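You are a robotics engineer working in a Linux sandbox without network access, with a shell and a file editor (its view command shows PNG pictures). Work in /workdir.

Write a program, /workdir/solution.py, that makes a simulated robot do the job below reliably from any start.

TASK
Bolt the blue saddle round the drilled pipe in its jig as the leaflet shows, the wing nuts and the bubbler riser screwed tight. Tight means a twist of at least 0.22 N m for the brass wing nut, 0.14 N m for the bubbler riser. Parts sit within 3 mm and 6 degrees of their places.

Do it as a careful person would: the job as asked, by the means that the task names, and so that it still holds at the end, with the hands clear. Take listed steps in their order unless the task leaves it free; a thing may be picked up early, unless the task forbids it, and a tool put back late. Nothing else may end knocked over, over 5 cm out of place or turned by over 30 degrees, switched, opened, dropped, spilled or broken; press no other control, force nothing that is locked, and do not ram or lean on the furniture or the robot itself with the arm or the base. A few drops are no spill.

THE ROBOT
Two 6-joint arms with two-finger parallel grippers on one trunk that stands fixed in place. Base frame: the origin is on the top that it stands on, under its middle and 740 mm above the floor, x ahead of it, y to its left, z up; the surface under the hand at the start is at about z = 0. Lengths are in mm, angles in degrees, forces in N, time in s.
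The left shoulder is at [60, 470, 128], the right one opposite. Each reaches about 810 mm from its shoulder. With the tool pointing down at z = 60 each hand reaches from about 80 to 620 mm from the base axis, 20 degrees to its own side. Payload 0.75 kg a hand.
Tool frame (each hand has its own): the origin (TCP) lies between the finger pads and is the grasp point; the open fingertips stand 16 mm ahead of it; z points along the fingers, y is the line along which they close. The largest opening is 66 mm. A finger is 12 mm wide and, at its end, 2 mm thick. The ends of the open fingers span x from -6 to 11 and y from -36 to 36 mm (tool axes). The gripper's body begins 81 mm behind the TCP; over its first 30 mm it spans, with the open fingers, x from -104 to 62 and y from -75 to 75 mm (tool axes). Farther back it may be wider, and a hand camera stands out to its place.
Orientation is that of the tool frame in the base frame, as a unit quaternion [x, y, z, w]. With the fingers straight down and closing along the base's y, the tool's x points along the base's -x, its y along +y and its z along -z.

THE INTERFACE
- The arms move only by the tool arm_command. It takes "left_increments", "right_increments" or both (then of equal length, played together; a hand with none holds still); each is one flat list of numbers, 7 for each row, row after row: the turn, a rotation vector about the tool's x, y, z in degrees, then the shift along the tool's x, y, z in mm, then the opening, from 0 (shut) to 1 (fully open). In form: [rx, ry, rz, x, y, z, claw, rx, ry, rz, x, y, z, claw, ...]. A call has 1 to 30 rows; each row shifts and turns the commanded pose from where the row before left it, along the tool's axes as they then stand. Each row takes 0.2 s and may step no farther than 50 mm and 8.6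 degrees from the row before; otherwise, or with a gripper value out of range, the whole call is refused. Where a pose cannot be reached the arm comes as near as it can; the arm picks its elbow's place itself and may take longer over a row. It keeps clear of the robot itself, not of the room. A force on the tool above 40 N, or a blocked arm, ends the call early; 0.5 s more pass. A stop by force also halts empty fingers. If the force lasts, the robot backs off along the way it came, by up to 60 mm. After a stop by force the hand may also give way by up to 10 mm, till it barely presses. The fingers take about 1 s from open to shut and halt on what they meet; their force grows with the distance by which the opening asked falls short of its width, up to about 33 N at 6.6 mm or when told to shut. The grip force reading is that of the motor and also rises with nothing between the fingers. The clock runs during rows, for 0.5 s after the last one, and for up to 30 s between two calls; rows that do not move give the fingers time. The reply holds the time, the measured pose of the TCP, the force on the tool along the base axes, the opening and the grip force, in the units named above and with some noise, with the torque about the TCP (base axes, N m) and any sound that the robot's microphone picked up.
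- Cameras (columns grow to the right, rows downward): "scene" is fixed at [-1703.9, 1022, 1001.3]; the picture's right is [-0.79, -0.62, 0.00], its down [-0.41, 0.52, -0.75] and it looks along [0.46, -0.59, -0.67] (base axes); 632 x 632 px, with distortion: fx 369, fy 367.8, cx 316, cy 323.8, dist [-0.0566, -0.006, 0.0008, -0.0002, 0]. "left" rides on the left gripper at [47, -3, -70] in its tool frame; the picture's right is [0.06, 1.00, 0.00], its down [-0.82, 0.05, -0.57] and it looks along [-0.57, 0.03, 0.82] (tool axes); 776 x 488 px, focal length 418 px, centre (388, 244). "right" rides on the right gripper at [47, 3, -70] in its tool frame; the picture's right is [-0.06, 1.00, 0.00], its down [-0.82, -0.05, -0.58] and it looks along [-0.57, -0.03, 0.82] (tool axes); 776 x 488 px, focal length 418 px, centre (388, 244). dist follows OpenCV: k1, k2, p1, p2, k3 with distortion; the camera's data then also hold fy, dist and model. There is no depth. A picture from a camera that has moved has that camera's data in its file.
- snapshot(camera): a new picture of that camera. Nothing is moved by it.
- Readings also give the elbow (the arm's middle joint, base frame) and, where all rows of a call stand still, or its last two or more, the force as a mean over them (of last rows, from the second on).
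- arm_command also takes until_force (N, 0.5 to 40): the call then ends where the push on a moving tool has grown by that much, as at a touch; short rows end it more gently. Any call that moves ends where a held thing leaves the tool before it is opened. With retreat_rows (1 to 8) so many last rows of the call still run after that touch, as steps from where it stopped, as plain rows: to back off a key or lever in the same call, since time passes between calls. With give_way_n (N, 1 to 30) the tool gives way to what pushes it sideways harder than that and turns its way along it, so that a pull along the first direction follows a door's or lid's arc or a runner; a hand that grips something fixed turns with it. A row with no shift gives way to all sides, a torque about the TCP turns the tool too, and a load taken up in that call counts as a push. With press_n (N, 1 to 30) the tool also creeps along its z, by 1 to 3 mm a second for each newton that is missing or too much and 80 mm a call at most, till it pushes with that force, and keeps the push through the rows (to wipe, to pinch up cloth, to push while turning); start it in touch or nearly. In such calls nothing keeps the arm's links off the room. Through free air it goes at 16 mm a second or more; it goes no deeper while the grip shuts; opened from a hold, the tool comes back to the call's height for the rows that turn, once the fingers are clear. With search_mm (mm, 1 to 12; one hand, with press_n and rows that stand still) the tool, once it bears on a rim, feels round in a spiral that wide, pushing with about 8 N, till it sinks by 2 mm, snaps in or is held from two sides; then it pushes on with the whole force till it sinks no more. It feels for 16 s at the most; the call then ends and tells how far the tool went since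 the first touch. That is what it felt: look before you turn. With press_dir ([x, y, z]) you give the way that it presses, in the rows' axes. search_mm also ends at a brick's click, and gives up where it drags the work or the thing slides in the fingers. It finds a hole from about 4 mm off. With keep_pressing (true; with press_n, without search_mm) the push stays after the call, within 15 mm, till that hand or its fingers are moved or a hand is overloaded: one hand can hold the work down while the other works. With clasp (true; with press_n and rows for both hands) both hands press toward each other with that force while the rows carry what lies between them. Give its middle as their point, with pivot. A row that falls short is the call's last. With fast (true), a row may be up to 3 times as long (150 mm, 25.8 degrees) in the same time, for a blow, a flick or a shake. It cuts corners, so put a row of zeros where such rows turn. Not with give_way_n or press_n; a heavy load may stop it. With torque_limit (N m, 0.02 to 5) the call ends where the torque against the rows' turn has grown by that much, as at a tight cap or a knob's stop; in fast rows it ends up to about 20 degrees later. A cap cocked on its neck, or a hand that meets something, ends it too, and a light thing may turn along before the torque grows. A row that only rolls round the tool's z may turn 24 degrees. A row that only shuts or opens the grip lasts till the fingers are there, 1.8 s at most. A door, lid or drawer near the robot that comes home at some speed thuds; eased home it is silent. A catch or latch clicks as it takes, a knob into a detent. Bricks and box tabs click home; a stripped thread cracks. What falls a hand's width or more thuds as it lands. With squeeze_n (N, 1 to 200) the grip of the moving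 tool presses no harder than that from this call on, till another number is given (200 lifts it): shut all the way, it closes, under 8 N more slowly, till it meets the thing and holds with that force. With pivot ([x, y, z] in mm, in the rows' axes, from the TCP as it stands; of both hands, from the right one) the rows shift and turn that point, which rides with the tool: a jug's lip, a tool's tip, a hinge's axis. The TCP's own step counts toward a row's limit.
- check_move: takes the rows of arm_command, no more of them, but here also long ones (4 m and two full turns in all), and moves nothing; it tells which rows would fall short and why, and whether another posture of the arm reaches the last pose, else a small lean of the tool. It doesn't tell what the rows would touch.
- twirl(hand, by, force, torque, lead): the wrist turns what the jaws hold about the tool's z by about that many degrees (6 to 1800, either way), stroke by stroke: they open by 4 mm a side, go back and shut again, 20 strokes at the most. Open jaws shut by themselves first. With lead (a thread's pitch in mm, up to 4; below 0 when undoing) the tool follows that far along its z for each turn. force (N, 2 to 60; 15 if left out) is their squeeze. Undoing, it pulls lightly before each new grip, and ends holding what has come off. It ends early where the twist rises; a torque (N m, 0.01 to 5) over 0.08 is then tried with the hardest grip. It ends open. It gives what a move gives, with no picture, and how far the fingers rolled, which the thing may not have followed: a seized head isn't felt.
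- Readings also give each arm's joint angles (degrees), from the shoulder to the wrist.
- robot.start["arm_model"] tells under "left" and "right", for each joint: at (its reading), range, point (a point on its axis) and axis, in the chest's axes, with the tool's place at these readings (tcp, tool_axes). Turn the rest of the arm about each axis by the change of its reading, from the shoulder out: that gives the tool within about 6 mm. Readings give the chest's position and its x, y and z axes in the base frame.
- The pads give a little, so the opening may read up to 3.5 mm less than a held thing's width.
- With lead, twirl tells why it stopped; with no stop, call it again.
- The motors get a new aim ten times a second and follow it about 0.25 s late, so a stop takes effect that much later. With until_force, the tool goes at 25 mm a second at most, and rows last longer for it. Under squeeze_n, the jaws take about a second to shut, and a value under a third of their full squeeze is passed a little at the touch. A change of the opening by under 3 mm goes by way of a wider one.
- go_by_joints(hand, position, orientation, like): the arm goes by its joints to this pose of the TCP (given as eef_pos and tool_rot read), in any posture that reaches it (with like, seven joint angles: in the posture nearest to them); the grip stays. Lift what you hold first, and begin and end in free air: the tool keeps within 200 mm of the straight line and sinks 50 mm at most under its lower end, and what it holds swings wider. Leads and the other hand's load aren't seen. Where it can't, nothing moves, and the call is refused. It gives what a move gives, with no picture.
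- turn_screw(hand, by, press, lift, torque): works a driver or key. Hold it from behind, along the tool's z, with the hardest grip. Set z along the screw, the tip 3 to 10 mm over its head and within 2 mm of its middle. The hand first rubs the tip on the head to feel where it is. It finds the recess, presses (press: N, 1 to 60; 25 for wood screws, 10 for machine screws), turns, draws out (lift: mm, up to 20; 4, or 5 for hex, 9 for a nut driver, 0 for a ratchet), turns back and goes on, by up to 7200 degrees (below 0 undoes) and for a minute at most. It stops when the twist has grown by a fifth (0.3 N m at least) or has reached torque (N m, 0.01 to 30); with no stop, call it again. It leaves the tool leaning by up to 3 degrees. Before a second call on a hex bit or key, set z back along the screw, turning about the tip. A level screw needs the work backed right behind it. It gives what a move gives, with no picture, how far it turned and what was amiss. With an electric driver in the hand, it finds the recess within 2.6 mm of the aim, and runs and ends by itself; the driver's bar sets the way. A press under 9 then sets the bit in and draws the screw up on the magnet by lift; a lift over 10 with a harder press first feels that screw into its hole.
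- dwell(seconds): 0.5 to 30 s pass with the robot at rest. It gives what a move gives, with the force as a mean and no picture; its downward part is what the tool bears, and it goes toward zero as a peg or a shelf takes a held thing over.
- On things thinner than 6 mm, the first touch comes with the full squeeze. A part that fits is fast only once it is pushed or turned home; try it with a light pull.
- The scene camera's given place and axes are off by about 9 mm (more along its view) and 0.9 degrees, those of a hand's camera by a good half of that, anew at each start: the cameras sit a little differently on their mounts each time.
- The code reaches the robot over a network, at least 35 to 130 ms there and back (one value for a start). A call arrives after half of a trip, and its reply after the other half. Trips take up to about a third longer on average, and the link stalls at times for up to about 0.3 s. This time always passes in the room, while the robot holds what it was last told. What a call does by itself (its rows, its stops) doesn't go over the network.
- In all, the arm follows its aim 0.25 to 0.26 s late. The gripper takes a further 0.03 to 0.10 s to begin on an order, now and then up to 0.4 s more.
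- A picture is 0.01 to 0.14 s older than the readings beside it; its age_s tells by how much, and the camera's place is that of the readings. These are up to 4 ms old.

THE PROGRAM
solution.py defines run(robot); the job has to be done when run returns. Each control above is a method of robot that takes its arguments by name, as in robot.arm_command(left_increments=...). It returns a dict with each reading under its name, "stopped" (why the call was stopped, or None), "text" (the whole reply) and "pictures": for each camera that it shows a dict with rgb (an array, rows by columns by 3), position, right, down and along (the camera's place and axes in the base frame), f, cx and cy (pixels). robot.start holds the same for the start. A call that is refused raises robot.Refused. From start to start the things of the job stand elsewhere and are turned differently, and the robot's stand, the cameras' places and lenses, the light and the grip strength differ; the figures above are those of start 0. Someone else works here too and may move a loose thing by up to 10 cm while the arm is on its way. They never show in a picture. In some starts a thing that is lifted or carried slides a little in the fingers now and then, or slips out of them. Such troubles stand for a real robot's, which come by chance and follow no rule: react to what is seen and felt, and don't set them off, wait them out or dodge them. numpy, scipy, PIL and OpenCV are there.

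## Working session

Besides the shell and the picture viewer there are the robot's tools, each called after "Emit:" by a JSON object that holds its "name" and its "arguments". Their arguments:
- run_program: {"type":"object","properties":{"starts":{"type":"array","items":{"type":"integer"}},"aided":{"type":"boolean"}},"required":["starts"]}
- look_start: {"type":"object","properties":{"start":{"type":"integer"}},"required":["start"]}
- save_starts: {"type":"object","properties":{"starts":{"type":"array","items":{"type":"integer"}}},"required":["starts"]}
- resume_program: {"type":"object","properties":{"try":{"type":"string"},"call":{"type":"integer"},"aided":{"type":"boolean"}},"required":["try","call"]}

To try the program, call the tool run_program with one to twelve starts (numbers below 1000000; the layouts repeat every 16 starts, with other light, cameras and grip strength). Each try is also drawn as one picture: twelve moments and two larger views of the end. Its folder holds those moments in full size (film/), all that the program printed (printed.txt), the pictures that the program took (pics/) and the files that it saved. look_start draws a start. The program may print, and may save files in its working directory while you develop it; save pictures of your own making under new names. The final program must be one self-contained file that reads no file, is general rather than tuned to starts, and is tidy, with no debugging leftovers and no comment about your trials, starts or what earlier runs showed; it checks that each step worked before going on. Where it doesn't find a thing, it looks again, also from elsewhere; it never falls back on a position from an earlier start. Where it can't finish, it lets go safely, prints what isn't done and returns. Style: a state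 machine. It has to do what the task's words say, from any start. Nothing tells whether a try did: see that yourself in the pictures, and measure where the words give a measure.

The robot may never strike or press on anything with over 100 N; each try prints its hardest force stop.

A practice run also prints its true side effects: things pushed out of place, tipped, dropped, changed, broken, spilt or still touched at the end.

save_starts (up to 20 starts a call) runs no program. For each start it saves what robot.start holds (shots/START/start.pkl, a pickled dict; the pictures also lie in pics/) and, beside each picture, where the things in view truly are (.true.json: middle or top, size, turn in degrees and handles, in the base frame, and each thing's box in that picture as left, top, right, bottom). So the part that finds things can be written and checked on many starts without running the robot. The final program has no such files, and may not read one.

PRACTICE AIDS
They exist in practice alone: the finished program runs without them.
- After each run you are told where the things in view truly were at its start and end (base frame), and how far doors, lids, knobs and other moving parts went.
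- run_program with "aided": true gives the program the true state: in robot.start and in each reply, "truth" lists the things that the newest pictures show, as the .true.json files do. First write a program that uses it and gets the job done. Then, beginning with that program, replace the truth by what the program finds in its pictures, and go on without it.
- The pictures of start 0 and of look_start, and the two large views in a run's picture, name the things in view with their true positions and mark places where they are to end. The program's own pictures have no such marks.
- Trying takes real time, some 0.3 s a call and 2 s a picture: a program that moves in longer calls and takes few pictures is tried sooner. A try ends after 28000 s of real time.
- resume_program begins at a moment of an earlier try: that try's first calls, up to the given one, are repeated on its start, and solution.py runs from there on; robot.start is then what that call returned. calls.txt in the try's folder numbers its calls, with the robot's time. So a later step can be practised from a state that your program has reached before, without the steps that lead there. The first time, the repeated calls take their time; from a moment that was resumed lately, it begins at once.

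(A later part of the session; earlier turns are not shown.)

```bash
cd /workdir; grep -n "wound\|drive\|twist\|>> \|seated\|!" runs/030_start49/out.txt | sed -n '/wound 904 False 0.6/,$p' | cut -c1-330 | head -120
```

```text
326:  wound 904 False 0.6 [([260.0, -190.0, 68.0], -24.0, 0, [57.0, 80.0])] [([300.0, -190.0, 36.0], 90.0, 0, [26.0, 46.0])] [([300.0, -191.0, 48.0], -90.0, 1, [31.0, 65.0])] [([178.0, -307.0, 44.0], 5.0, 0, [0.0, 88.0])]
327:>> choose wing nut 793.1
329:>> tighten wing nut 793.1
330:  seated wing nut 0.71 0.8 [ 0.68  0.6  -0.28  0.35  0.63  4.09] [ 40.32   0.16  56.91   0.14   0.72 -32.93] [([340.0, -190.0, 68.0], -33.0, 0, [57.0, 80.0])]
331:    drive True 0.7 124.7 [-0.01, 0.02, 0.09] [3.5, 4.3, -0.1] [ 0.87  0.53 -0.84] 16.5 [([340.0, -190.0, 68.0], 144.0, 0, [56.0, 80.0])]
332:   ! 530 stopped in row 21 (right hand): the torque grew by the amount asked; the commanded pose is now the measured one ["right joints allow a turn about the tool's z of: [120.0, -230.0]", 'stopped in row 21 (right hand): the torque grew by the amount asked; the commanded pose is now the measured one']
333:    drive False 0.1 55.0 [-0.02, -0.05, 0.07] [-1.1, -0.9, -0.2] [1.75 0.79 0.53] 16.3 [([340.0, -190.0, 68.0], 35.0, 1, [56.0, 79.0])]
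334:   ! 531 stopped in row 2 (right hand): the held thing left the tool; the commanded pose is now the measured one ["right joints allow a turn about the tool's z of: [120.0, -220.0]", 'stopped in row 2 (right hand): the held thing left the tool; the commanded pose is now the measured one']
335:    twist 59.0 55.4 [0.13, -0.06, -0.08] 14.9 0.1
336:    twist 63.0 62.2 [0.05, -0.07, 0.08] 16.1 1.3
337:    twist 67.0 66.2 [0.01, -0.04, 0.07] 15.6 0.0
338:    twist 71.0 69.9 [-0.08, 0.1, 0.05] 15.7 0.0
339:    twist 75.0 73.9 [-0.06, 0.16, 0.27] 16.2 1.8
340:    twist 79.0 77.8 [-0.12, 0.1, 0.33] 16.3 2.7
341:    twist 83.0 82.0 [0.03, 0.08, 0.41] 16.5 3.0
342:    twist 87.0 86.0 [0.0, -0.05, 0.05] 15.7 0.0
343:    twist 91.0 90.4 [-0.07, 0.07, 0.08] 15.6 0.1
344:    twist 95.0 94.3 [-0.09, 0.05, 0.12] 15.1 0.2
345:    twist 99.0 98.1 [0.04, -0.01, 0.04] 15.7 0.0
346:    twist 103.0 102.2 [-0.06, 0.1, 0.07] 16.1 0.4
347:    twist 107.0 106.5 [-0.06, 0.1, 0.11] 16.0 1.1
348:    twist 111.0 109.9 [-0.12, 0.08, 0.15] 16.0 2.3
349:    twist 115.0 113.9 [-0.05, 0.06, 0.17] 16.2 2.6
350:    twist 119.0 117.7 [-0.06, 0.1, 0.19] 16.2 2.0
351:    twist 123.0 122.4 [-0.05, 0.13, 0.17] 16.2 2.7
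352:    twist 127.0 126.3 [-0.08, 0.22, 0.13] 16.3 2.8
353:    twist 131.0 129.9 [0.02, 0.09, 0.16] 16.4 2.0
354:    twist 135.0 134.2 [-0.07, 0.21, 0.18] 16.4 1.6
355:    twist 139.0 138.1 [-0.08, 0.2, 0.19] 16.3 1.3
356:    twist 143.0 142.0 [-0.07, 0.21, 0.15] 15.9 1.8
357:    twist 147.0 146.1 [-0.06, 0.27, 0.16] 15.8 0.8
358:    twist 151.0 150.1 [0.06, 0.23, 0.13] 15.6 0.9
359:    twist 155.0 154.3 [0.05, 0.12, 0.17] 15.5 0.0
360:    twist 159.0 158.4 [0.07, 0.12, 0.15] 15.7 0.0
361:    twist 163.0 162.5 [-0.06, 0.18, 0.08] 15.6 0.0
362:    twist 167.0 166.5 [0.07, 0.18, 0.14] 15.0 0.1
363:  wound 406 False -0.7 [([339.0, -190.0, 72.0], 9.0, 2, [59.0, 84.0])] [([300.0, -190.0, 38.0], 90.0, 3, [26.0, 51.0])] [([300.0, -191.0, 50.0], -90.0, 3, [31.0, 69.0])] [([178.0, -307.0, 44.0], 5.0, 0, [0.0, 88.0])]
364:>> choose wing nut 854.3
366:>> tighten wing nut 854.3
367:  seated wing nut 0.65 0.81 [-0.95  0.74  1.29  0.03 -0.21  4.26] [-40.7    0.54  58.1    0.08  -0.2  -23.31] [([259.0, -190.0, 69.0], -23.0, 2, [57.0, 81.0])]
368:   ! 567 stopped in row 10 (right hand): the torque grew by the amount asked; the commanded pose is now the measured one ["right joints allow a turn about the tool's z of: [220.0, -120.0]", 'stopped in row 10 (right hand): the torque grew by the amount asked; the commanded pose is now the measured one']
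369:    drive False 1.9 -48.7 [-0.06, 0.02, -0.04] [1.1, 1.0, 0.8] [1.86 0.16 1.06] 14.4 [([259.0, -189.0, 69.0], -34.0, 2, [57.0, 82.0])]
370:    twist -44.7 -44.8 [0.0, 0.03, 0.21] 17.4 8.2
371:    twist -40.7 -41.3 [-0.11, -0.05, 0.32] 17.4 7.8
372:    twist -36.7 -37.4 [0.03, -0.07, 0.44] 17.4 8.4
373:    twist -32.7 -33.6 [0.08, -0.07, 0.41] 17.4 8.2
374:    twist -28.7 -30.0 [-0.12, 0.02, 0.45] 17.3 8.2
375:    twist -24.7 -25.7 [0.06, -0.03, 0.47] 17.3 8.0
376:    twist -20.7 -21.8 [0.07, 0.08, 0.43] 17.3 8.0
377:    twist -16.7 -17.6 [-0.08, 0.04, 0.48] 17.4 8.8
378:  wound 42 True 1.8 [([259.0, -189.0, 69.0], -59.0, 2, [57.0, 81.0])] [([300.0, -190.0, 38.0], 90.0, 3, [26.0, 51.0])] [([300.0, -190.0, 50.0], -90.0, 3, [30.0, 70.0])] [([178.0, -307.0, 44.0], 5.0, 0, [0.0, 88.0])]
379:>> choose wing nut 877.4
381:>> tighten wing nut 877.4
382:  seated wing nut 0.14 0.25 [-0.37  0.11  0.22 -0.8  -0.75  1.79] [ 39.27  -0.31  55.71  -0.17  -1.17 -77.  ] [([339.0, -189.0, 71.0], 9.0, 2, [59.0, 83.0]), ([259.0, -189.0, 69.0], -59.0, 2, [57.0, 81.0])]
383:  seated wing nut 0.54 0.69 [-0.08  0.87  4.37 -2.02 -0.65 87.79] [39.57  0.44 59.87 -1.05 -1.61  9.  ] [([339.0, -189.0, 71.0], 9.0, 2, [59.0, 84.0])]
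384:   ! 589 stopped in row 5 (right hand): the torque grew by the amount asked; the commanded pose is now the measured one ["right joints allow a turn about the tool's z of: [260.0, -80.0]", 'stopped in row 5 (right hand): the torque grew by the amount asked; the commanded pose is now the measured one']
385:    drive False 3.7 -88.8 [-0.01, -0.01, 0.03] [0.3, 0.9, 0.1] [0.16 1.6  4.53] 14.2 [([339.0, -189.0, 71.0], -16.0, 2, [59.0, 84.0])]
386:    twist -84.8 -86.1 [0.07, -0.03, 0.06] 16.1 0.0
387:    twist -80.8 -81.9 [0.03, -0.04, 0.06] 16.1 0.1
388:    twist -76.8 -78.2 [0.0, 0.07, 0.05] 16.1 0.0
389:    twist -72.8 -74.0 [0.07, -0.05, 0.02] 16.1 0.1
390:    twist -68.8 -70.3 [-0.06, 0.0, 0.05] 16.1 0.1
391:    twist -64.8 -66.2 [-0.02, -0.08, 0.09] 16.2 0.1
392:    twist -60.8 -62.2 [0.08, -0.1, 0.1] 16.3 0.1
393:    twist -56.8 -58.3 [0.08, -0.08, 0.1] 16.2 0.1
394:    twist -52.8 -54.3 [-0.04, -0.01, 0.07] 16.2 0.8
395:    twist -48.8 -50.5 [0.02, -0.05, 0.15] 16.7 1.4
396:    twist -44.8 -46.6 [0.14, -0.19, 0.18] 16.7 2.5
397:    twist -40.8 -42.4 [0.16, -0.18, 0.12] 16.8 3.0
398:    twist -36.8 -38.8 [0.11, -0.21, 0.16] 17.0 3.0
399:    twist -32.8 -35.0 [0.03, -0.12, 0.17] 17.0 2.9
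400:    twist -28.8 -31.0 [0.02, -0.11, 0.23] 16.9 2.5
401:    twist -24.8 -26.7 [0.08, -0.03, 0.18] 16.8 1.5
402:    twist -20.8 -23.1 [0.1, -0.14, 0.19] 16.8 2.1
403:    twist -16.8 -18.8 [0.16, -0.18, 0.23] 16.7 1.3
404:    twist -12.8 -14.9 [0.06, -0.1, 0.2] 16.7 1.8
405:    twist -8.8 -10.9 [0.07, -0.17, 0.25] 16.7 1.1
406:    twist -4.8 -6.6 [0.0, -0.05, 0.22] 16.4 1.1
407:    twist -0.8 -3.5 [0.07, -0.15, 0.23] 16.3 0.7
408:    twist 3.2 0.8 [0.08, -0.11, 0.19] 15.6 0.0
409:    twist 7.2 5.2 [0.05, -0.08, 0.18] 15.5 0.0
410:    twist 11.2 9.0 [-0.05, -0.1, 0.21] 15.5 0.1
411:    twist 15.2 12.9 [0.03, -0.14, 0.22] 15.9 0.2
412:    twist 19.2 16.8 [0.13, -0.26, 0.19] 15.8 0.1
413:    twist 23.2 21.0 [-0.04, -0.03, 0.13] 15.5 0.1
414:    twist 27.2 24.7 [-0.02, -0.11, 0.19] 15.4 0.1
415:    twist 31.2 29.0 [0.15, -0.16, 0.17] 15.5 0.1
416:    twist 35.2 33.0 [0.12, -0.22, 0.13] 15.3 0.0
417:    twist 39.2 36.8 [-0.09, 0.03, 0.15] 15.2 0.0
418:    twist 43.2 40.9 [0.04, -0.06, 0.1] 14.8 0.1
419:    twist 47.2 45.0 [0.05, -0.05, 0.05] 14.8 0.1
420:    twist 51.2 48.6 [-0.01, -0.08, 0.12] 14.8 0.0
421:    twist 55.2 52.9 [0.09, -0.23, 0.11] 14.6 0.1
422:    twist 59.2 56.9 [0.1, -0.11, 0.08] 14.8 0.0
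423:    twist 63.2 61.1 [0.15, -0.13, 0.1] 14.3 0.1
424:    twist 67.2 64.9 [0.0, 0.0, 0.04] 14.2 0.1
425:    twist 71.2 68.8 [0.08, -0.17, 0.12] 14.2 0.1
426:    twist 75.2 72.5 [0.08, -0.2, 0.1] 14.1 0.1
427:    twist 79.2 76.8 [0.09, -0.13, 0.06] 14.3 0.1
428:    twist 83.2 81.1 [0.05, -0.01, 0.02] 14.2 0.1
429:    twist 87.2 84.8 [0.06, -0.18, 0.09] 14.2 0.1
430:    twist 91.2 88.5 [-0.1, -0.05, 0.04] 14.4 0.1
431:    twist 95.2 93.2 [0.14, -0.22, 0.05] 14.5 0.0
432:    twist 99.2 96.4 [-0.05, -0.04, 0.03] 13.6 0.0
433:    twist 103.2 100.6 [0.11, -0.26, 0.04] 13.6 0.1
434:    twist 107.2 104.5 [0.01, -0.15, 0.06] 13.5 0.1
435:    twist 111.2 108.7 [0.06, -0.15, 0.02] 13.5 0.1
436:    twist 115.2 113.1 [0.06, -0.08, -0.03] 13.6 0.0
437:    twist 119.2 116.8 [0.09, -0.16, 0.02] 13.7 0.0
438:    twist 123.2 121.2 [0.16, -0.2, -0.01] 13.6 0.2
439:    twist 127.2 125.4 [0.06, -0.03, -0.05] 13.7 0.1
440:    twist 131.2 129.1 [0.14, -0.24, 0.03] 13.6 0.1
441:    twist 135.2 132.7 [0.05, -0.16, 0.01] 13.7 0.0
442:    twist 139.2 136.8 [0.09, -0.26, -0.02] 14.1 0.0
443:    twist 143.2 141.3 [0.07, -0.1, -0.09] 14.2 0.2
444:    twist 147.2 145.4 [0.19, -0.16, -0.04] 14.5 0.0
445:    twist 151.2 149.3 [0.16, -0.13, -0.04] 14.4 0.0
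446:    twist 155.2 153.3 [0.22, -0.14, -0.03] 14.5 0.0
447:    twist 159.2 157.2 [0.06, -0.14, -0.02] 14.4 0.1
448:    twist 163.2 161.3 [0.12, -0.16, -0.06] 14.5 0.0
```

```bash
cd /workdir; grep -n "wound\|drive\|twist\|>> \|seated\|!" runs/030_start49/out.txt | sed -n '/twist 163.2/,$p' | cut -c1-300 | head -70; cat src/f_models.py
```

```text
448:    twist 163.2 161.3 [0.12, -0.16, -0.06] 14.5 0.0
449:    twist 167.2 165.2 [0.11, -0.19, -0.03] 14.3 0.0
450:  wound 266 False 2.7 [([322.0, -188.0, 101.0], -17.0, 22, [83.0, 118.0])] [([297.0, -190.0, 56.0], 90.0, 22, [26.0, 87.0])] [([293.0, -190.0, 67.0], -90.0, 23, [42.0, 93.0])] [([178.0, -307.0, 44.0], 5.0, 0, [0.0, 88.0])]
451:>> choose wing nut 981.6
453:>> tighten wing nut 981.6
454:  seated wing nut 0.3 0.46 [ 0.97 -0.16 -2.24 -0.65 -0.26  3.32] [ 40.61  -0.59  56.7   -0.37  -0.65 -74.17] [([340.0, -190.0, 68.0], -16.0, 1, [56.0, 79.0]), ([260.0, -190.0, 69.0], -58.0, 1, [57.0, 80.0])]
455:  seated wing nut 0.62 0.82 [ 0.54  0.45 -3.35  0.92  0.6  61.1 ] [ 40.19   0.02  55.6    0.33   1.   -16.39] [([340.0, -190.0, 68.0], -16.0, 1, [56.0, 79.0]), ([260.0, -190.0, 69.0], -58.0, 1, [57.0, 80.0])]
456:   ! 667 stopped in row 8 (right hand): the torque grew by the amount asked; the commanded pose is now the measured one ["right joints allow a turn about the tool's z of: [240.0, -100.0]", 'stopped in row 8 (right hand): the torque grew by the amount asked; the commanded pose is now the measured
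457:    drive False -0.6 -71.1 [0.07, -0.05, 0.2] [0.0, -0.4, -0.4] [-0.17  1.29 -1.75] 17.1 [([340.0, -190.0, 68.0], -17.0, 1, [56.0, 79.0]), ([260.0, -190.0, 69.0], -58.0, 1, [57.0, 80.0])]
458:    twist -67.1 -67.8 [0.06, 0.09, 0.72] 17.1 8.9
459:  wound 8 True -0.6 [([340.0, -190.0, 68.0], -19.0, 0, [56.0, 80.0]), ([260.0, -190.0, 69.0], -58.0, 0, [57.0, 81.0])] [([300.0, -190.0, 36.0], 90.0, 0, [26.0, 47.0])] [([300.0, -191.0, 48.0], -90.0, 1, [31.0, 66.0])] [([178.0, -307.0, 44.0], 5.0, 0, [0.0, 88.0])]
460:>> choose wing nut 1013.9
462:>> tighten wing nut 1013.9
463:  seated wing nut 0.6 0.72 [-0.11 -0.05 -0.53  0.77  0.43  7.55] [-39.87  -0.26  57.43   0.94  -0.51 122.04] [([340.0, -190.0, 68.0], -19.0, 0, [56.0, 80.0]), ([260.0, -190.0, 69.0], -58.0, 0, [57.0, 81.0])]
464:   ! 676 stopped in row 10 (right hand): the torque grew by the amount asked; the commanded pose is now the measured one ["right joints allow a turn about the tool's z of: [190.0, -150.0]", 'stopped in row 10 (right hand): the torque grew by the amount asked; the commanded pose is now the measur
465:    drive False 1.2 -18.9 [-0.01, 0.0, 0.38] [0.6, 2.3, -0.2] [ 0.68  0.41 -0.24] 15.1 [([340.0, -190.0, 68.0], -19.0, 1, [56.0, 80.0]), ([260.0, -190.0, 69.0], -64.0, 1, [57.0, 80.0])]
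466:    twist -14.9 -15.0 [0.08, -0.03, 0.06] 16.6 1.2
467:    twist -10.9 -11.1 [-0.08, 0.02, 0.14] 16.7 0.8
468:    twist -6.9 -7.0 [-0.08, 0.0, 0.09] 16.8 0.1
469:    twist -2.9 -3.2 [-0.03, 0.0, 0.12] 16.7 0.0
470:    twist 1.1 1.0 [0.07, -0.06, 0.11] 16.9 1.6
471:    twist 5.1 4.5 [0.05, -0.12, 0.09] 16.9 1.5
472:    twist 9.1 8.5 [0.0, -0.1, 0.12] 16.9 1.2
473:    twist 13.1 12.5 [0.01, -0.1, 0.13] 16.9 1.6
474:    twist 17.1 16.4 [-0.03, -0.07, 0.13] 16.9 1.5
475:    twist 21.1 20.8 [0.11, -0.09, 0.1] 16.7 0.9
476:    twist 25.1 24.5 [-0.07, -0.03, 0.1] 16.6 1.8
477:    twist 29.1 28.6 [-0.04, -0.06, 0.11] 16.6 1.1
478:    twist 33.1 32.4 [-0.01, -0.2, 0.17] 16.6 0.8
479:    twist 37.1 36.8 [0.07, -0.17, 0.14] 16.5 0.5
480:    twist 41.1 40.1 [-0.04, -0.13, 0.14] 16.5 0.8
481:    twist 45.1 44.3 [0.02, -0.18, 0.15] 16.5 0.2
482:    twist 49.1 48.2 [-0.07, -0.08, 0.18] 16.5 1.1
483:    twist 53.1 52.2 [-0.07, -0.06, 0.13] 16.5 0.6
484:    twist 57.1 56.3 [-0.11, -0.04, 0.19] 16.5 0.5
485:    twist 61.1 60.2 [-0.1, -0.09, 0.09] 16.5 0.4
486:    twist 65.1 64.7 [-0.03, -0.03, 0.09] 16.4 0.4
487:    twist 69.1 67.9 [-0.15, -0.05, 0.21] 17.6 2.8
488:    twist 73.1 71.9 [-0.17, -0.07, 0.36] 17.8 4.9
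489:    twist 77.1 76.1 [-0.2, 0.01, 0.36] 18.4 5.7
490:    twist 81.1 79.8 [-0.2, -0.13, 0.43] 18.4 6.2
491:    twist 85.1 84.3 [-0.11, -0.06, 0.4] 18.2 5.9
492:    twist 89.1 87.8 [-0.16, -0.17, 0.54] 18.9 7.5
493:  wound 112 True 0.8 [([339.0, -190.0, 72.0], -15.0, 2, [59.0, 84.0]), ([259.0, -191.0, 69.0], -114.0, 2, [57.0, 81.0])] [([300.0, -190.0, 38.0], 90.0, 3, [26.0, 51.0])] [([300.0, -191.0, 50.0], -90.0, 4, [30.0, 70.0])] [([178.0, -307.0, 44.0], 5.0, 0, [0.0, 88.0])]
494:>> choose wing nut 1057.8
496:>> tighten wing nut 1057.8
497:  seated wing nut 0.25 0.42 [-0.82 -0.09  0.67  0.56 -0.81  1.6 ] [-40.58  -0.29  57.71   0.49  -0.86  10.73] [([259.0, -191.0, 69.0], -114.0, 2, [57.0, 81.0])]
498:  seated wing nut 0.57 0.79 [-0.94 -0.09  0.05  0.56 -2.05 56.84] [-40.7   -0.28  57.09   0.38  -2.13  65.96] [([339.0, -190.0, 72.0], -15.0, 2, [59.0, 84.0]), ([259.0, -191.0, 69.0], -114.0, 2, [57.0, 81.0])]
499:   ! 717 stopped in row 9 (right hand): the torque grew by the amount asked; the commanded pose is now the measured one ["right joints allow a turn about the tool's z of: [140.0, -210.0]", 'stopped in row 9 (right hand): the torque grew by the amount asked; the commanded pose is now the measured
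500:    drive False 0.9 36.2 [-0.02, -0.07, 0.12] [0.4, 0.9, 2.2] [-0.99  0.76 -0.56] 16.9 [([339.0, -190.0, 71.0], -15.0, 2, [59.0, 84.0]), ([259.0, -190.0, 69.0], -117.0, 2, [57.0, 81.0])]
501:    twist 40.2 39.7 [-0.28, 0.07, 0.61] 17.6 10.3
502:  wound 8 True 0.9 [([339.0, -190.0, 71.0], -15.0, 2, [59.0, 84.0]), ([259.0, -190.0, 69.0], -117.0, 2, [57.0, 81.0])] [([300.0, -190.0, 38.0], 90.0, 2, [26.0, 51.0])] [([300.0, -191.0, 50.0], -90.0, 3, [31.0, 69.0])] [([178.0, -307.0, 44.0], 5.0, 0, [0.0, 88.0])]
503:>> choose wing nut 1092.5
505:>> tighten wing nut 1092.5
506:  seated wing nut 0.27 0.38 [-0.13 -0.48 -0.01  1.5   0.2   2.68] [ 39.51  -0.91  55.56   0.7   -2.   158.12] [([339.0, -190.0, 71.0], -15.0, 2, [59.0, 84.0]), ([259.0, -190.0, 69.0], -117.0, 2, [57.0, 81.0])]
507:  seated wing nut 0.62 0.77 [-0.33  0.46  3.18  0.52 -1.35 10.04] [ 39.31   0.04  58.75  -1.77  -1.14 165.48] [([339.0, -190.0, 71.0], -15.0, 2, [59.0, 84.0]), ([259.0, -190.0, 69.0], -117.0, 2, [57.0, 81.0])]
508:   ! 732 stopped in row 5 (right hand): the torque grew by the amount asked; the commanded pose is now the measured one ["right joints allow a turn about the tool's z of: [240.0, -100.0]", 'stopped in row 5 (right hand): the torque grew by the amount asked; the commanded pose is now the measured
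509:    drive False 2.6 -66.3 [-0.08, 0.02, 0.0] [1.7, -0.2, 0.7] [3.04 0.27 2.03] 13.2 [([339.0, -189.0, 72.0], -38.0, 2, [59.0, 84.0]), ([259.0, -189.0, 69.0], -117.0, 2, [57.0, 81.0])]
510:    twist -62.3 -63.3 [0.0, -0.02, 0.09] 16.2 0.1
511:    twist -58.3 -59.0 [0.0, 0.08, 0.04] 16.2 0.0
512:    twist -54.3 -55.1 [0.03, -0.02, 0.05] 16.3 0.2
513:    twist -50.3 -51.2 [-0.02, 0.02, 0.02] 16.6 2.6
514:    twist -46.3 -47.8 [-0.02, 0.08, 0.35] 17.4 9.8
515:    twist -42.3 -44.9 [-0.09, 0.05, 0.75] 18.1 12.8
516:  wound 32 True 2.4 [([339.0, -189.0, 71.0], -38.0, 2, [59.0, 84.0]), ([259.0, -189.0, 69.0], -117.0, 2, [57.0, 81.0])] [([300.0, -190.0, 38.0], 90.0, 3, [26.0, 51.0])] [([300.0, -190.0, 50.0], -90.0, 3, [30.0, 70.0])] [([178.0, -307.0, 44.0], 5.0, 0, [0.0, 88.0])]
517:>> choose wing nut 1132.2
519:>> fetch bubbler riser 1132.2
526:>> fit bubbler riser 1143.9
529:>> recover bubbler riser 1149.1
530:>> choose bubbler riser 1150.8
# ---------------------------------------------------------------- the things of the job

POST_X, POST_TOP, BOARD_TOP = 40.0, 40.0, 16.0
FLANGE, FLANGE_GAP, PIPE_RADIUS, PRINT_ANGLE = 4.6, 2.5, 16.7, 50.0


def jig_solids():
    """x runs from post to post, y along the pipe."""
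    solids = [block(-62.2, 62.2, -125.15, 125.15, 0, BOARD_TOP, lines={0: 0.15})]
    for a in (-1, 1):
        post = [circle(13, BOARD_TOP), circle(13, POST_TOP), hexagon(14.4, POST_TOP), hexagon(14.4, POST_TOP - 5)]
        solids += [Solid(post, trust=0.15, lines={0: 0, 1: 2, 2: 1, 3: 0}).moved(pose(x=a * POST_X)),
                   block(-29.85, 29.85, a * 101.4, a * 115.9, BOARD_TOP, 50.3, trust=0.5, lines={0: 0}),
                   block(-29.85, 29.85, a * 80.1, a * 101.4, BOARD_TOP, 28.8, trust=0.3, lines={0: 0})]
        for b in (-1, 1):
            solids += [block(b * 17.8, b * 29.85, a * 80.1, a * 101.4, 28.8, 44.1, trust=0.3, lines={0: 0}),
                       spot(3.4, 12, 2).moved(pose(b * 53.5, a * 116.8, BOARD_TOP + 0.3))]
    return solids


def arch():
    """Half a saddle, about the pipe's axis (x)."""
    inner, outer, top = 16.9, 21.4, FLANGE_GAP + FLANGE
    a, b = (np.linspace(s, np.pi - s, 13) for s in (np.arcsin(top / outer), np.arcsin(FLANGE_GAP / inner)))
    bend = np.c_[-outer * np.cos(a), outer * np.sin(a), -inner * np.cos(b), inner * np.sin(b)]
    return strap(24, [(-53, top, -53, FLANGE_GAP), *bend, (53, top, 53, FLANGE_GAP)])


def bolt_holes(z):
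    return [spot(4.75, trust=1.5).moved(pose(y=side * POST_X, z=z)) for side in (-1, 1)]


def pipe_solids():
    mouth = circle(6.2, 0, 24)
    mouth[:, 2] = np.sqrt(PIPE_RADIUS ** 2 - mouth[:, 1] ** 2)
    tube = lathe([(13.3, -100), (PIPE_RADIUS, -100), (PIPE_RADIUS, 100), (13.3, 100)], 48, lines={0: 0.5, 3: 0.5})
    return [tube.moved(pose(ry=90)), Solid([mouth, mouth + [0, 0, 0.02]], trust=0, lines={1: 3})]


def nut_solids():
    wing = [(7.6, 4.2), (11.2, 6.5), (15.4, 12), (17.25, 19.1), (15.1, 22.6), (9.8, 22.1), (8.8, 20.4), (6.25, 12.7)]
    wing = Solid([[(x, y, z) for x, z in wing] for y in (1.5, -1.5)])
    return [lathe([(8.15, 0), (6.65, 12.7), (4.25, 12.7), (4.25, 1)], 24, lines={0: 0.3, 3: 0}), wing, wing.moved(pose(rz=180))]


def rack_solids():
    """The board with a ridge under each washer and a holder at its other end."""
    ridges = [block(-22, 22, y - 4, y + 4, 8, 16, trust=0.3, lines={0: 0}) for y in RIDGES]
    holder = lathe([(12, 8), (12, 16), (6.35, 16), (6.35, 8)], 24, trust=0.5, lines={0: 0, 3: 0})
    return [block(-26, 26, -85, 85, 0, 8, lines={0: 0.2}), *ridges, holder.moved(pose(y=55))]


def cradle_solids():
    """The pipe rest: two V-blocks on a bar."""
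    cheek = Solid([[(x, 19.5, 4), (x, 28, 12.5), (x, 19.5, 21), (x, 11, 12.5)] for x in (-10, 10)])
    solids = [block(-55, 55, -7, 7, 0, 8, lines={0: 0.3})]
    for x in (-65, 65):
        solids += [block(x - 10, x + 10, -28, 28, 0, 8, trust=0.5), cheek.moved(pose(x)), cheek.moved(pose(x, rz=180))]
    return solids


RIDGES = (0.0, -55.0)
TURRET = Mesh([lathe([(108, 0), (108, 20), (76, 20), (76, 75), (58, 75), (58, 160)], 16)])
MAST = Mesh([lathe([(55, 0), (55, 60), (40, 60), (40, 560)], 16)])
CRADLE = Mesh(cradle_solids())
LEAFLET = Mesh([Solid([[(0, y, 0), (193, y, 0), (153, y, 265)] for y in (210, -210)], lines={0: 0.3, 1: 0.3})])
JIG = Mesh(jig_solids())
RACK = Mesh(rack_solids())
BOARDS = {JIG: BOARD_TOP, RACK: 8.0}
BOLT = Mesh([Solid([hexagon(13.05, 0, 6), hexagon(13.05, 5.3, 6)], lines={0: 0.2}),
             lathe([(4, 5.3), (4, 29.3), (3, 31.2)], 24, lines={0: 0.3, 2: 1.5})])
LOWER = Mesh([arch().moved(pose(z=22.2, ry=180)), block(-24, 24, -11.75, 11.75, 0, 4, trust=0.2), *bolt_holes(19.7)])
PIPE = Mesh(pipe_solids())
GROMMET = Mesh([lathe([(5.5, 0), (5.5, 8.5), (11, 8.5), (11, 10.8), (7, 10.8), (7, 20.3), (6.2, 21.2), (3.3, 21.2), (3.3, 12)],
                      24, lines={0: 0.2, 3: 0.4, 4: 0.2, 6: 0.3, 7: 2, 8: 0})])
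OUTLET = Mesh([arch().moved(pose(z=-FLANGE_GAP)), *bolt_holes(FLANGE),
               lathe([(14.55, 12), (14.55, 43.4), (14, 44), (11.9, 44), (10.9, 43), (10.9, 22)], lines={0: 0, 5: 0})])
WASHER = Mesh([lathe([(10, 0), (10, 1.8), (4.5, 1.8), (4.5, 0)], 32, lines={0: 0.1, 3: 0})])
NUT = Mesh(nut_solids())
RISER = Mesh([lathe([(10.3, 0), (10.5, 14), (10.5, 62.7)], lines={0: 0.3, 1: 0, 2: 0}),
              lathe([(13.5, 62.7), (12.4, 79.8)], trust=0.3),
              lathe([(11, 84.7), (11, 86.5), (4, 88)], lines={0: 0.3, 2: 0})])
```

```bash
cd /workdir; cat src/h_kinds.py
```

```text
# ---------------------------------------------------------------- kinds of things

PALE, STEEL, BLACK, WOOD = (0.0, 0.0, 0.085), (0.04, -0.06, 0.1), (-0.04, -0.02, 0.08), (0.15, -0.3, 0.12)
BRASS, ORANGE, GREEN, BLUE = (0.1, -0.58, 0.2), (0.65, -0.42, 0.24), (-0.52, -0.45, 0.19), (-0.4, 0.48, 0.25)
UP = np.array([0.0, 0.0, 1.0])


class Grip:
    """The pads close on a handle of a part; the fingertips reach past its middle by depth.

    tool is the hand's pose in the part's frame as it comes, and hold the part's pose in the hand's frame afterwards:
    a part that is taken askew comes square between the pads.
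    """

    def __init__(self, handle, depth, yaw=0, tilt=0, roll=0, skew=0):
        self.handle, self.point, self.width = handle, handle.point, handle.width
        self.depth, self.angles = depth, (yaw, tilt, roll, skew)
        self.cost = handle.cost + 1.5 * handle.depths.index(depth) + abs(skew) / 5
        self.straight = np.hypot(tilt, roll) < 35 and not handle.cost
        self.pad = np.array([PAD_X, 0, FINGERTIP - depth])
        self.opening = min(self.width + (12 if handle.cost < 4 else 8), FULL_OPENING)
        outer, inner = pose(*self.point, rz=yaw) @ pose(rx=roll), pose(ry=tilt) @ DOWN @ pose(*-self.pad)
        self.tool, self.hold = outer @ pose(rx=skew) @ inner, inv(outer @ inner)


class Handle:
    """A place where a part can be gripped. With no yaws it is round."""

    def __init__(self, point, width, depths, yaws=None, rolls=(0,), tilts=range(-48, 49, 12), skews=(0,), cost=0.0):
        self.point, self.width, self.depths = np.array(point, float), width, depths
        self.yaws, self.rolls, self.tilts, self.skews, self.cost = yaws, rolls, tilts, skews, cost

    def grips(self, place, topples):
        """The grips from above, with the part at a place."""
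        upright, level = lean_of(place) < 10, np.degrees(np.arctan2(place[2, 1], place[2, 0]))
        yaws = self.yaws or np.arange(0, 360, 15) + (0 if upright else level)
        tilts = range(-180, 180, 6) if topples and not upright else self.tilts
        angles = grid(yaws, tilts, self.rolls, self.skews)
        turns = Rotation.from_euler("ZXY", np.c_[angles[:, 0], angles[:, 2] + angles[:, 3], angles[:, 1]], degrees=True)
        return [Grip(self, depth, *row) for row in angles[turns.apply(UP) @ place[2, :3] > 0.5] for depth in self.depths]


class Kind:
    """How to know a thing: its shape, its hues by height, the turn after which it looks the same,
    the radius of the blob that it makes, and the heights at which it may stand."""

    def __init__(self, name, mesh, hues, period, radius, heights=(0.0,), handles=(), topples=True):
        self.name, self.mesh, self.hues, self.period, self.radius = name, mesh, hues, period, radius
        self.heights, self.handles, self.topples = heights, handles, topples
        self.middle = (mesh.points.min(0) + mesh.points.max(0)) / 2
        self.size = norm(mesh.points - self.middle).max()
        self.small = self.size < 30

    def resembles(self, other):
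        return any(norm(np.subtract(a, b)[:2]) < 0.15 for a in self.hues.values() for b in other.hues.values())

    def yaws(self, period):
        count = max(int(np.ceil(np.radians(period) * self.size / 5)), 1)
        return np.arange(count) * period / count

    def twins(self, place):
        """The poses in which it looks the same."""
        return [place @ pose(rz=yaw) for yaw in range(0, 360, self.period or 15)]

    def alike(self, a, b):
        """Whether it looks much the same in two poses, apart from their x and y."""
        spin = wrap(yaw_of(inv(a) @ b), self.period or 1)
        return angle_between(a[:3, 2], b[:3, 2]) < 15 and abs(spin) < 15 and abs(a[2, 3] - b[2, 3]) < 6

    @cached_property
    def faces(self):
        """The normals of its hull, each divided by that face's distance from the centre of weight."""
        normals, offsets = np.split(self.mesh.hull, [3], 1)
        return normals / -(offsets + normals @ self.mesh.cloud.mean(0)[:, None])

    def settled(self, ups):
        """For each direction of it that points up as it is let go on the table, the one that does in the end."""
        for _ in range(12):
            ups = -unit(self.faces[(ups @ self.faces.T).argmin(1)])
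        return ups

    def grounded(self, attitude):
        """Its pose on the table, with its middle over the origin."""
        return frame([*-attitude[:2, :3] @ self.middle, -(self.mesh.points @ attitude[2, :3]).min()], attitude)

    @cached_property
    def upright(self):
        """Its poses when it stands as it should."""
        return [pose(z=z, rz=yaw) for z in self.heights for yaw in self.yaws(self.period)]

    @cached_property
    def fallen(self):
        """Its poses when it lies in some other way."""
        rests, twins = [UP], np.array(self.twins(np.eye(4)))[:, :3, :3]
        for up in self.settled(unit(grid(*[about(1, 0.25) + 0.01] * 3))) if self.topples else ():
            if angle_between((twins @ up)[:, None], np.array(rests)).min() > 14:
                rests.append(up)
        return [pose(rz=yaw) @ self.grounded(pose(0, 0, 0, *swing_to(up, UP)))
                for up in rests[1:] for yaw in self.yaws(360 if up[2] > -0.999 else self.period)]

    @cached_property
    def tumbled(self):
        """Its poses about its middle when it leans on something."""
        leans = range(0, 181 if self.topples else 91, 18)
        tips = [tip for lean in leans for tip in circle(lean, 0, 1 + int(20 * np.sin(np.radians(lean))))]
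        return [pose(0, 0, 0, *tip) @ pose(rz=spin) @ pose(*-self.middle)
                for tip in tips for spin in range(0, self.period or 1, 30)]


ACROSS, ALONG = (-90, 90), (0, 180)
BOLTS = Kind("bolt", BOLT, {8: PALE}, 60, 7, handles=[
    Handle((0, 0, 24), 8, (7,)), Handle((0, 0, 20), 8, (3.5, 2, 0.5), cost=2),
    Handle((0, 0, 12), 8, (3.5, 2), cost=5), Handle((0, 0, 2.6), 14, (4, 2), cost=6)])
LOWERS = Kind("lower saddle half", LOWER, {15: BLUE}, 180, 45, handles=[
    Handle((0, 0, 3.5), 48, (2,), ACROSS), Handle((0, 0, 0.5), 23.5, (2, 0), ALONG, cost=1),
    *(Handle((0, y, 17), 48, (6, 1), ACROSS, cost=4) for y in (-42, -21, 21, 42)),
    *(Handle((x, 0, 3.4), 6.8, (6,), ALONG, ACROSS, cost=1) for x in (-17, 17)),
    *(Handle((x, y, 17.4), 4.6, (6,), ALONG, ACROSS, cost=8) for x in (-17, 17) for y in (-32, 32))])
PIPES = Kind("pipe", PIPE, {25: PALE}, 180, 90, (PIPE_RADIUS, 25.0), topples=False, handles=[
    Handle((x, 0, 0), 2 * PIPE_RADIUS, (4.5,), ALONG, range(-180, 180, 12), cost=abs(x) / 3) for x in (0, -20, 20, -42, 42)])
GROMMETS = Kind("grommet", GROMMET, {13: ORANGE}, 0, 9, (0.0, 8.0), handles=[
    Handle((0, 0, 17.5), 14, (4.5, 2.5, 0.5)), Handle((0, 0, 3.5), 11, (2.5, 0.5), cost=3),
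    Handle((0, 0, 9.6), 22, (4, 1.5), cost=7), Handle((0, 0, 10.6), 21.2, (2,), range(0, 360, 30), ACROSS, cost=9)])
OUTLETS = Kind("saddle outlet", OUTLET, {12: BLUE}, 180, 45, handles=[
    Handle((0, 0, 37), 29, (8,), ALONG), Handle((0, 0, 37), 29, (8, 4), cost=1),
    *(Handle((0, y, 4), 48, (6, 1), ACROSS, cost=6) for y in (-42, -21, 21, 42)),
    *(Handle((x, y, 2.3), 4.6, (6,), ALONG, ACROSS, cost=8) for x in (-17, 17) for y in (-32, 32))])
WASHERS = Kind("washer", WASHER, {1: STEEL, 17: STEEL}, 0, 9, (0.0, 16.0), topples=False, handles=[
    Handle((0, 0, 0.9), 20, (5.5, 3.5, 2, 0.5, -0.7), tilts=(0, 12, 24, 36))])
NUTS = Kind("wing nut", NUT, {10: BRASS}, 180, 9, handles=[
    Handle((0, 0, 6), 14.5, (3, 0.5), ALONG, skews=(0, -12, 12, -24, 24)), Handle((0, 0, 19), 34.5, (4, 2, 0), ACROSS, cost=2),
    Handle((0, 0, 6.3), 12.7, (0.5, -2), ALONG, ACROSS, skews=(0, -15, 15), cost=9),
    Handle((0, 0, -0.5), 16.3, (3, 1), (-120, -90, -60, 60, 90, 120), cost=9),
    *(Handle((x, 0, 19), 8.5, (3, 1), ACROSS, cost=12) for x in (-13, 13))])
RISERS = Kind("bubbler riser", RISER, {15: BLACK, 78: GREEN}, 0, 12, handles=[
    Handle((0, 0, 72), 26.3, (8, 5)), *(Handle((0, 0, z), 21, (7, 4), cost=4) for z in (48, 20))])
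RACKS = Kind("washer board", RACK, {8: WOOD}, 360, 70, topples=False)
CRADLES = Kind("pipe rest", CRADLE, {10: WOOD}, 180, 90, topples=False)


class Thing:
    """Something on the bench. A part that is fitted also has a seat: its pose in the jig's frame."""

    def __init__(self, mesh, place, kind=None, merit=1.0):
        self.mesh, self.pose, self.kind, self.merit = mesh, place, kind, merit
        self.seat = None

    @property
    def middle(self):
        return apply(self.pose, self.kind.middle)

    def distance(self, points):
        """How far points lie outside its box."""
        planes = self.mesh.box.planes
        return (apply(inv(self.pose), points) @ planes[:, :3].T + planes[:, 3]).max(-1)

    def pierces(self, other):
        """Whether it would have to stand inside another thing."""
        points = apply(inv(self.pose) @ other.pose, other.mesh.cloud)
        points = points[norm(points - self.kind.middle) < self.kind.size]
        return bool(((points @ self.mesh.hull[:, :3].T + self.mesh.hull[:, 3]).max(1) < -3.5).any())

    def body(self, picture):
        return self.mesh, picture.view @ self.pose

    def grips(self):
        return [grip for handle in self.kind.handles for grip in handle.grips(self.pose, self.kind.topples)]


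# ---------------------------------------------------------------- the leaflet's steps

class Step:
    """A part and its seat in the jig's frame.

    On its way down the part passes gates: heights over its seat at which it must be centred, on the seat or on the
    part of an earlier step. It is let go at the height release, and then has some play along and about its axes.
    A part with a thread has its pitch, the twist that makes it tight, and the handle by which it is turned.
    """

    def __init__(self, kind, seat, gates, release, play, pitch=0.0, twist=0.0, handle=None):
        self.kind, self.seat, self.gates, self.release, self.play = kind, seat, gates, release, np.array(play)
        self.entry, self.base = gates[0]
        self.pitch, self.twist, self.handle = pitch, twist, handle
        self.part, self.tight, self.passes, self.turned = None, False, 0, 0.0

    @property
    def height(self):
        return self.part.seat[2, 3] - self.seat[2, 3]

    @property
    def done(self):
        return bool(self.part) and (self.tight or not self.twist)

    def mouth(self):
        """Where its part, as it truly sits, takes the next one: at its top, or at the grommet's flange."""
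        return apply(self.part.seat, (9.6 if self.kind is GROMMETS else self.kind.mesh.points[:, 2].max()) * UP)[:2]

    def aim(self):
        """The seat, centred on the part that it is entered on."""
        return frame([*self.base.mouth(), self.seat[2, 3]], self.seat) if self.base else self.seat

    def sits_well(self):
        seat = self.part.seat
        centred = self.kind is not GROMMETS or norm(self.mouth() - self.base.mouth()) < 1.6
        return (centred and norm(seat[:2, 3] - self.aim()[:2, 3]) < 3.5 and self.height < max(self.release, 0) + 3
                and lean_of(seat) < 4 + 2 * self.play[3])


def leaflet_steps():
    sides = (POST_X, -POST_X)
    bolts = [Step(BOLTS, pose(x, 0, POST_TOP - 5), [(5, None)], -2, (0.7, 0.7, 0.3, 1.5, 1.5, 10)) for x in sides]
    lower = Step(LOWERS, pose(z=25.5, rz=90), [(25.6, None)], -1, (1, 1, 1, 1.5, 1.5, 1.5))
    pipe = Step(PIPES, pose(z=47.6, rz=90), [(20, None)], 2, (1, 0.5, 0.7, 4, 0.5, 0.5))
    grommet = Step(GROMMETS, pose(z=55.8), [(8.5, pipe), (2.5, pipe)], 0.5, (1, 1, 1, 5, 5, 1))
    outlet = Step(OUTLETS, pose(z=49.3, rz=90), [(16.9, None), (7, grommet)], 0.7, (1, 1, 1, 3, 1, 1))
    washers = [Step(WASHERS, pose(x, 0, 54.4), [(11.8, bolt)], 4, (0.7, 0.7, 2, 5, 5, 1)) for x, bolt in zip(sides, bolts)]
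    nuts = [Step(NUTS, pose(x, 0, 56.2), [(10, bolt)], 7, (0.7, 0.7, 1.5, 1.5, 1.5, 12), 1.25, 0.22,
                 Handle((0, 0, 10), 14.5, (3,))) for x, bolt in zip(sides, bolts)]
    riser = Step(RISERS, pose(z=82.6), [(10.8, outlet)], 6, (1, 1, 1.5, 1.5, 1.5, 1), 1.81, 0.14, RISERS.handles[0])
    return [*bolts, lower, pipe, grommet, outlet, *washers, *nuts, riser]
```

```bash
cd /workdir; cat src/j_room.py; grep -n "FINGER\|def hand_solids\|def finger" -A0 src/*.py | head -30
```

```text
# ---------------------------------------------------------------- keeping clear of things

CRUISE, HOVER, TOUCH = 100.0, 50.0, 1.5


class Space:
    """The room that some things and the table leave free. The table may be touched."""

    def __init__(self, things):
        self.points = np.concatenate([apply(thing.pose, thing.mesh.cloud) for thing in things]).astype(np.float32).T.copy()

    def gaps(self, tool, solids):
        """For each solid that rides with the tool, its distance from the nearest thing or the table, 20 at most."""
        view, out = inv(tool).astype(np.float32), []
        points = view[:3, :3] @ self.points + view[:3, 3:]
        points = points.compress((np.abs(points[:2]) < 150).all(0), 1)
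        for solid in solids:
            near = points.compress(((points > solid.bounds[0] - 20) & (points < solid.bounds[1] + 20)).all(0), 1)
            out.append(min((solid.planes[:, :3] @ near + solid.planes[:, 3:]).max(0).min(initial=20),
                           (solid.rings @ tool[2, :3]).min() + tool[2, 3] + TOUCH))
        return np.array(out)

    def crowding(self, tool, opening):
        """A cost that grows as the hand nears things. The blades of the fingers may come closest."""
        gaps = self.gaps(tool, hand_solids(opening))
        blades, rest = gaps[:2].min(), gaps[2:].min()
        if blades < 0.3 or rest < 5:
            return np.inf
        return (max(4 - blades, 0) / 2) ** 2 + (max(18 - rest, 0) / 6) ** 2


def raised(arm, tool, height):
    """The pose lifted by height, and drawn in as far as the arm's reach then demands."""
    inward = unit(SHOULDER[:2] - tool[:2, 3])
    for drawn in np.arange(0, 200, 10) if height > 0 else ():
        lifted = pose(*drawn * inward, height) @ tool
        if arm.strain(lifted) < 4:
            return lifted
    return tool


def aside(arm, tool, azimuth):
    """The pose swung about the shoulder until it lies no farther toward the mast than an azimuth."""
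    excess = arm.joints(tool)[0] - azimuth
    return pose(*SHOULDER, rz=-excess) @ pose(*-SHOULDER) @ tool if excess > 0 else tool


def route(arm, space, goal, solids):
    """The lowest way to a pose that passes well clear of all things. By the mast, the hand may have to turn aside."""
    start = arm.tool
    corners = np.concatenate([solid.rings.reshape(-1, 3) for solid in solids])
    floor = CRUISE if norm(goal[:2, 3] - start[:2, 3]) > 60 else 0
    best = (-np.inf, None)
    for level, azimuth in grid(np.arange(floor, 290, 20), (180, 72)):
        first, last = (raised(arm, t, level - apply(t, corners)[:, 2].min()) for t in (start, goal))
        stops = first, aside(arm, first, azimuth), aside(arm, last, azimuth), last
        across = [t for a, b in zip(stops, stops[1:]) if a is not b for t in (*arm.arc(a, b, 42, 7.5), b)]
        least = min(space.gaps(t, solids).min() for t in [first, *across])
        if least > best[0] + 0.5:
            best = least, arm.path(start, first, 30, 7.5) + across + arm.path(last, goal, 25, 7.5)
        if least > 18:
            break
    if best[0] < 3:
        raise Barred("there is no free way")
    return best[1]


def helix(arm, axis, hold, wrists, heights):
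    """Tool poses that keep a held part on an upright axis, for some angles of the wrist and heights of the part."""
    zero = arm.joints(axis @ inv(hold))[5]
    return [axis @ pose(z=z, rz=zero - wrist) @ inv(hold) for wrist, z in np.broadcast(wrists, heights)]


# ---------------------------------------------------------------- choosing grips

def awkwardness(arm, tool, back):
    """How badly a pose suits the arm, and the pose from which it is approached."""
    lean = lean_of(tool @ DOWN)
    return arm.strain(tool) + 0.5 * arm.strain(back) + (lean / 22) ** 2 if lean < 65 else np.inf


def choose_grip(arm, space, thing, grips, leaving, tried):
    """The grip, if any, that best suits the place where a thing is and the cost of leaving it elsewhere.
    Poses of the hand that have been tried before are shunned."""
    itself = Space([thing])

    def reach(grip):
        tool = thing.pose @ grip.tool
        repeats = sum(norm(gap(tool, other)) < 20 for other in tried if norm(tool[:3, 3] - other[:3, 3]) < 12)
        return grip.cost + awkwardness(arm, tool, tool @ pose(z=-HOVER)) + 5 * repeats

    def room(grip):
        tool = thing.pose @ grip.tool
        return np.inf if itself.gaps(tool, hand_solids(grip.width + 3)).min() < 0.2 else space.crowding(tool, grip.opening)

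    def way(grip):
        return sum(space.crowding(thing.pose @ grip.tool @ pose(z=-back), grip.opening) for back in (20, HOVER))

    def key(grip):
        yaw, tilt, roll, _ = grip.angles
        return grip.handle, grip.depth, yaw % (thing.kind.period or 15), tilt, roll

    alike = {key(grip): grip for grip in grips}
    leave = cache(lambda k: leaving(alike[k]))
    grip, cost = cheapest(grips, reach, room, way, lambda grip: leave(key(grip)),
                          lambda grip: 0 if arm.allows(thing.pose @ grip.tool) else np.inf)
    print('  grip', thing.kind.name, round(cost, 1), grip and (grip.point, grip.pad, grip.angles))  #dbg
    return grip


def choose_goal(arm, space, goals, grip, hold, penalty=lambda goal: 0):
    """Of some poses for a held part, the one at which the hand best lets go, and its cost."""
    return cheapest(goals, penalty, lambda goal: awkwardness(arm, goal @ inv(hold), pose(z=HOVER) @ goal @ inv(hold)),
                    lambda goal: space.crowding(pose(z=0.5) @ goal @ inv(hold), grip.width + 6))


LEANS = np.array([pose(rx=roll) @ pose(ry=tilt) @ DOWN for roll, tilt in grid(about(48, 12), about(60, 6))])


def choose_rest(arm, space, kind, spot, grip, hold):
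    """The pose at which to let go of a part over the table so that it settles most nearly upright, and its cost.
    Where the fingertips reach past it, it has to drop a little."""
    attitudes = LEANS @ hold
    ups = attitudes[:, 2, :3]
    rests = kind.settled(ups)
    falls = angle_between(ups, rests)
    bottom = (ups @ kind.mesh.points.T).min(1)
    under = [bottom - (ups @ apply(inv(hold), solid.rings.reshape(-1, 3)).T).min(1) for solid in hand_solids(grip.width + 6)]
    drops = np.maximum(np.max(under[:2], 0) - TOUCH, 0)
    costs = angle_between(rests, UP) / 3 + (falls / 10) ** 2 + (angle_between(LEANS[:, :3, 2], -UP) / 22) ** 2 + drops
    clear = np.max(under[2:], 0) < drops - 4
    sure = angle_between(kind.settled(unit(ups + 0.4 * (ups - rests))), rests) < 10
    penalties, goals = {}, []
    for i in sorted(np.flatnonzero(clear), key=lambda i: costs[i] + 100 * ~sure[i])[:3]:
        place = kind.grounded(attitudes[i] @ pose(0, 0, 0, *unit(swing_to(rests[i], ups[i])) * min(falls[i], 3)))
        for yaw in range(0, 360, 45):
            goals.append(pose(*spot + 1.1 * drops[i] * UP, rz=yaw) @ place)
            penalties[id(goals[-1])] = costs[i] + 100 * ~sure[i]
    return choose_goal(arm, space, goals, grip, hold, lambda goal: penalties[id(goal)])
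src/e_arm.py:3:FULL_OPENING, FINGERTIP, PAD_X = 66.0, 16.0, 2.5
--
src/e_arm.py:15:def finger_solids(opening):
--
src/e_arm.py:29:def hand_solids(opening):
--
src/h_kinds.py:20:        self.pad = np.array([PAD_X, 0, FINGERTIP - depth])
--
src/k_hand.py:361:        fork, gap_width, play, lift, end = inv(pose(z=14.5) @ DOWN @ pose(-3, 0, -FINGERTIP)), 16, 43, 13, 125
```

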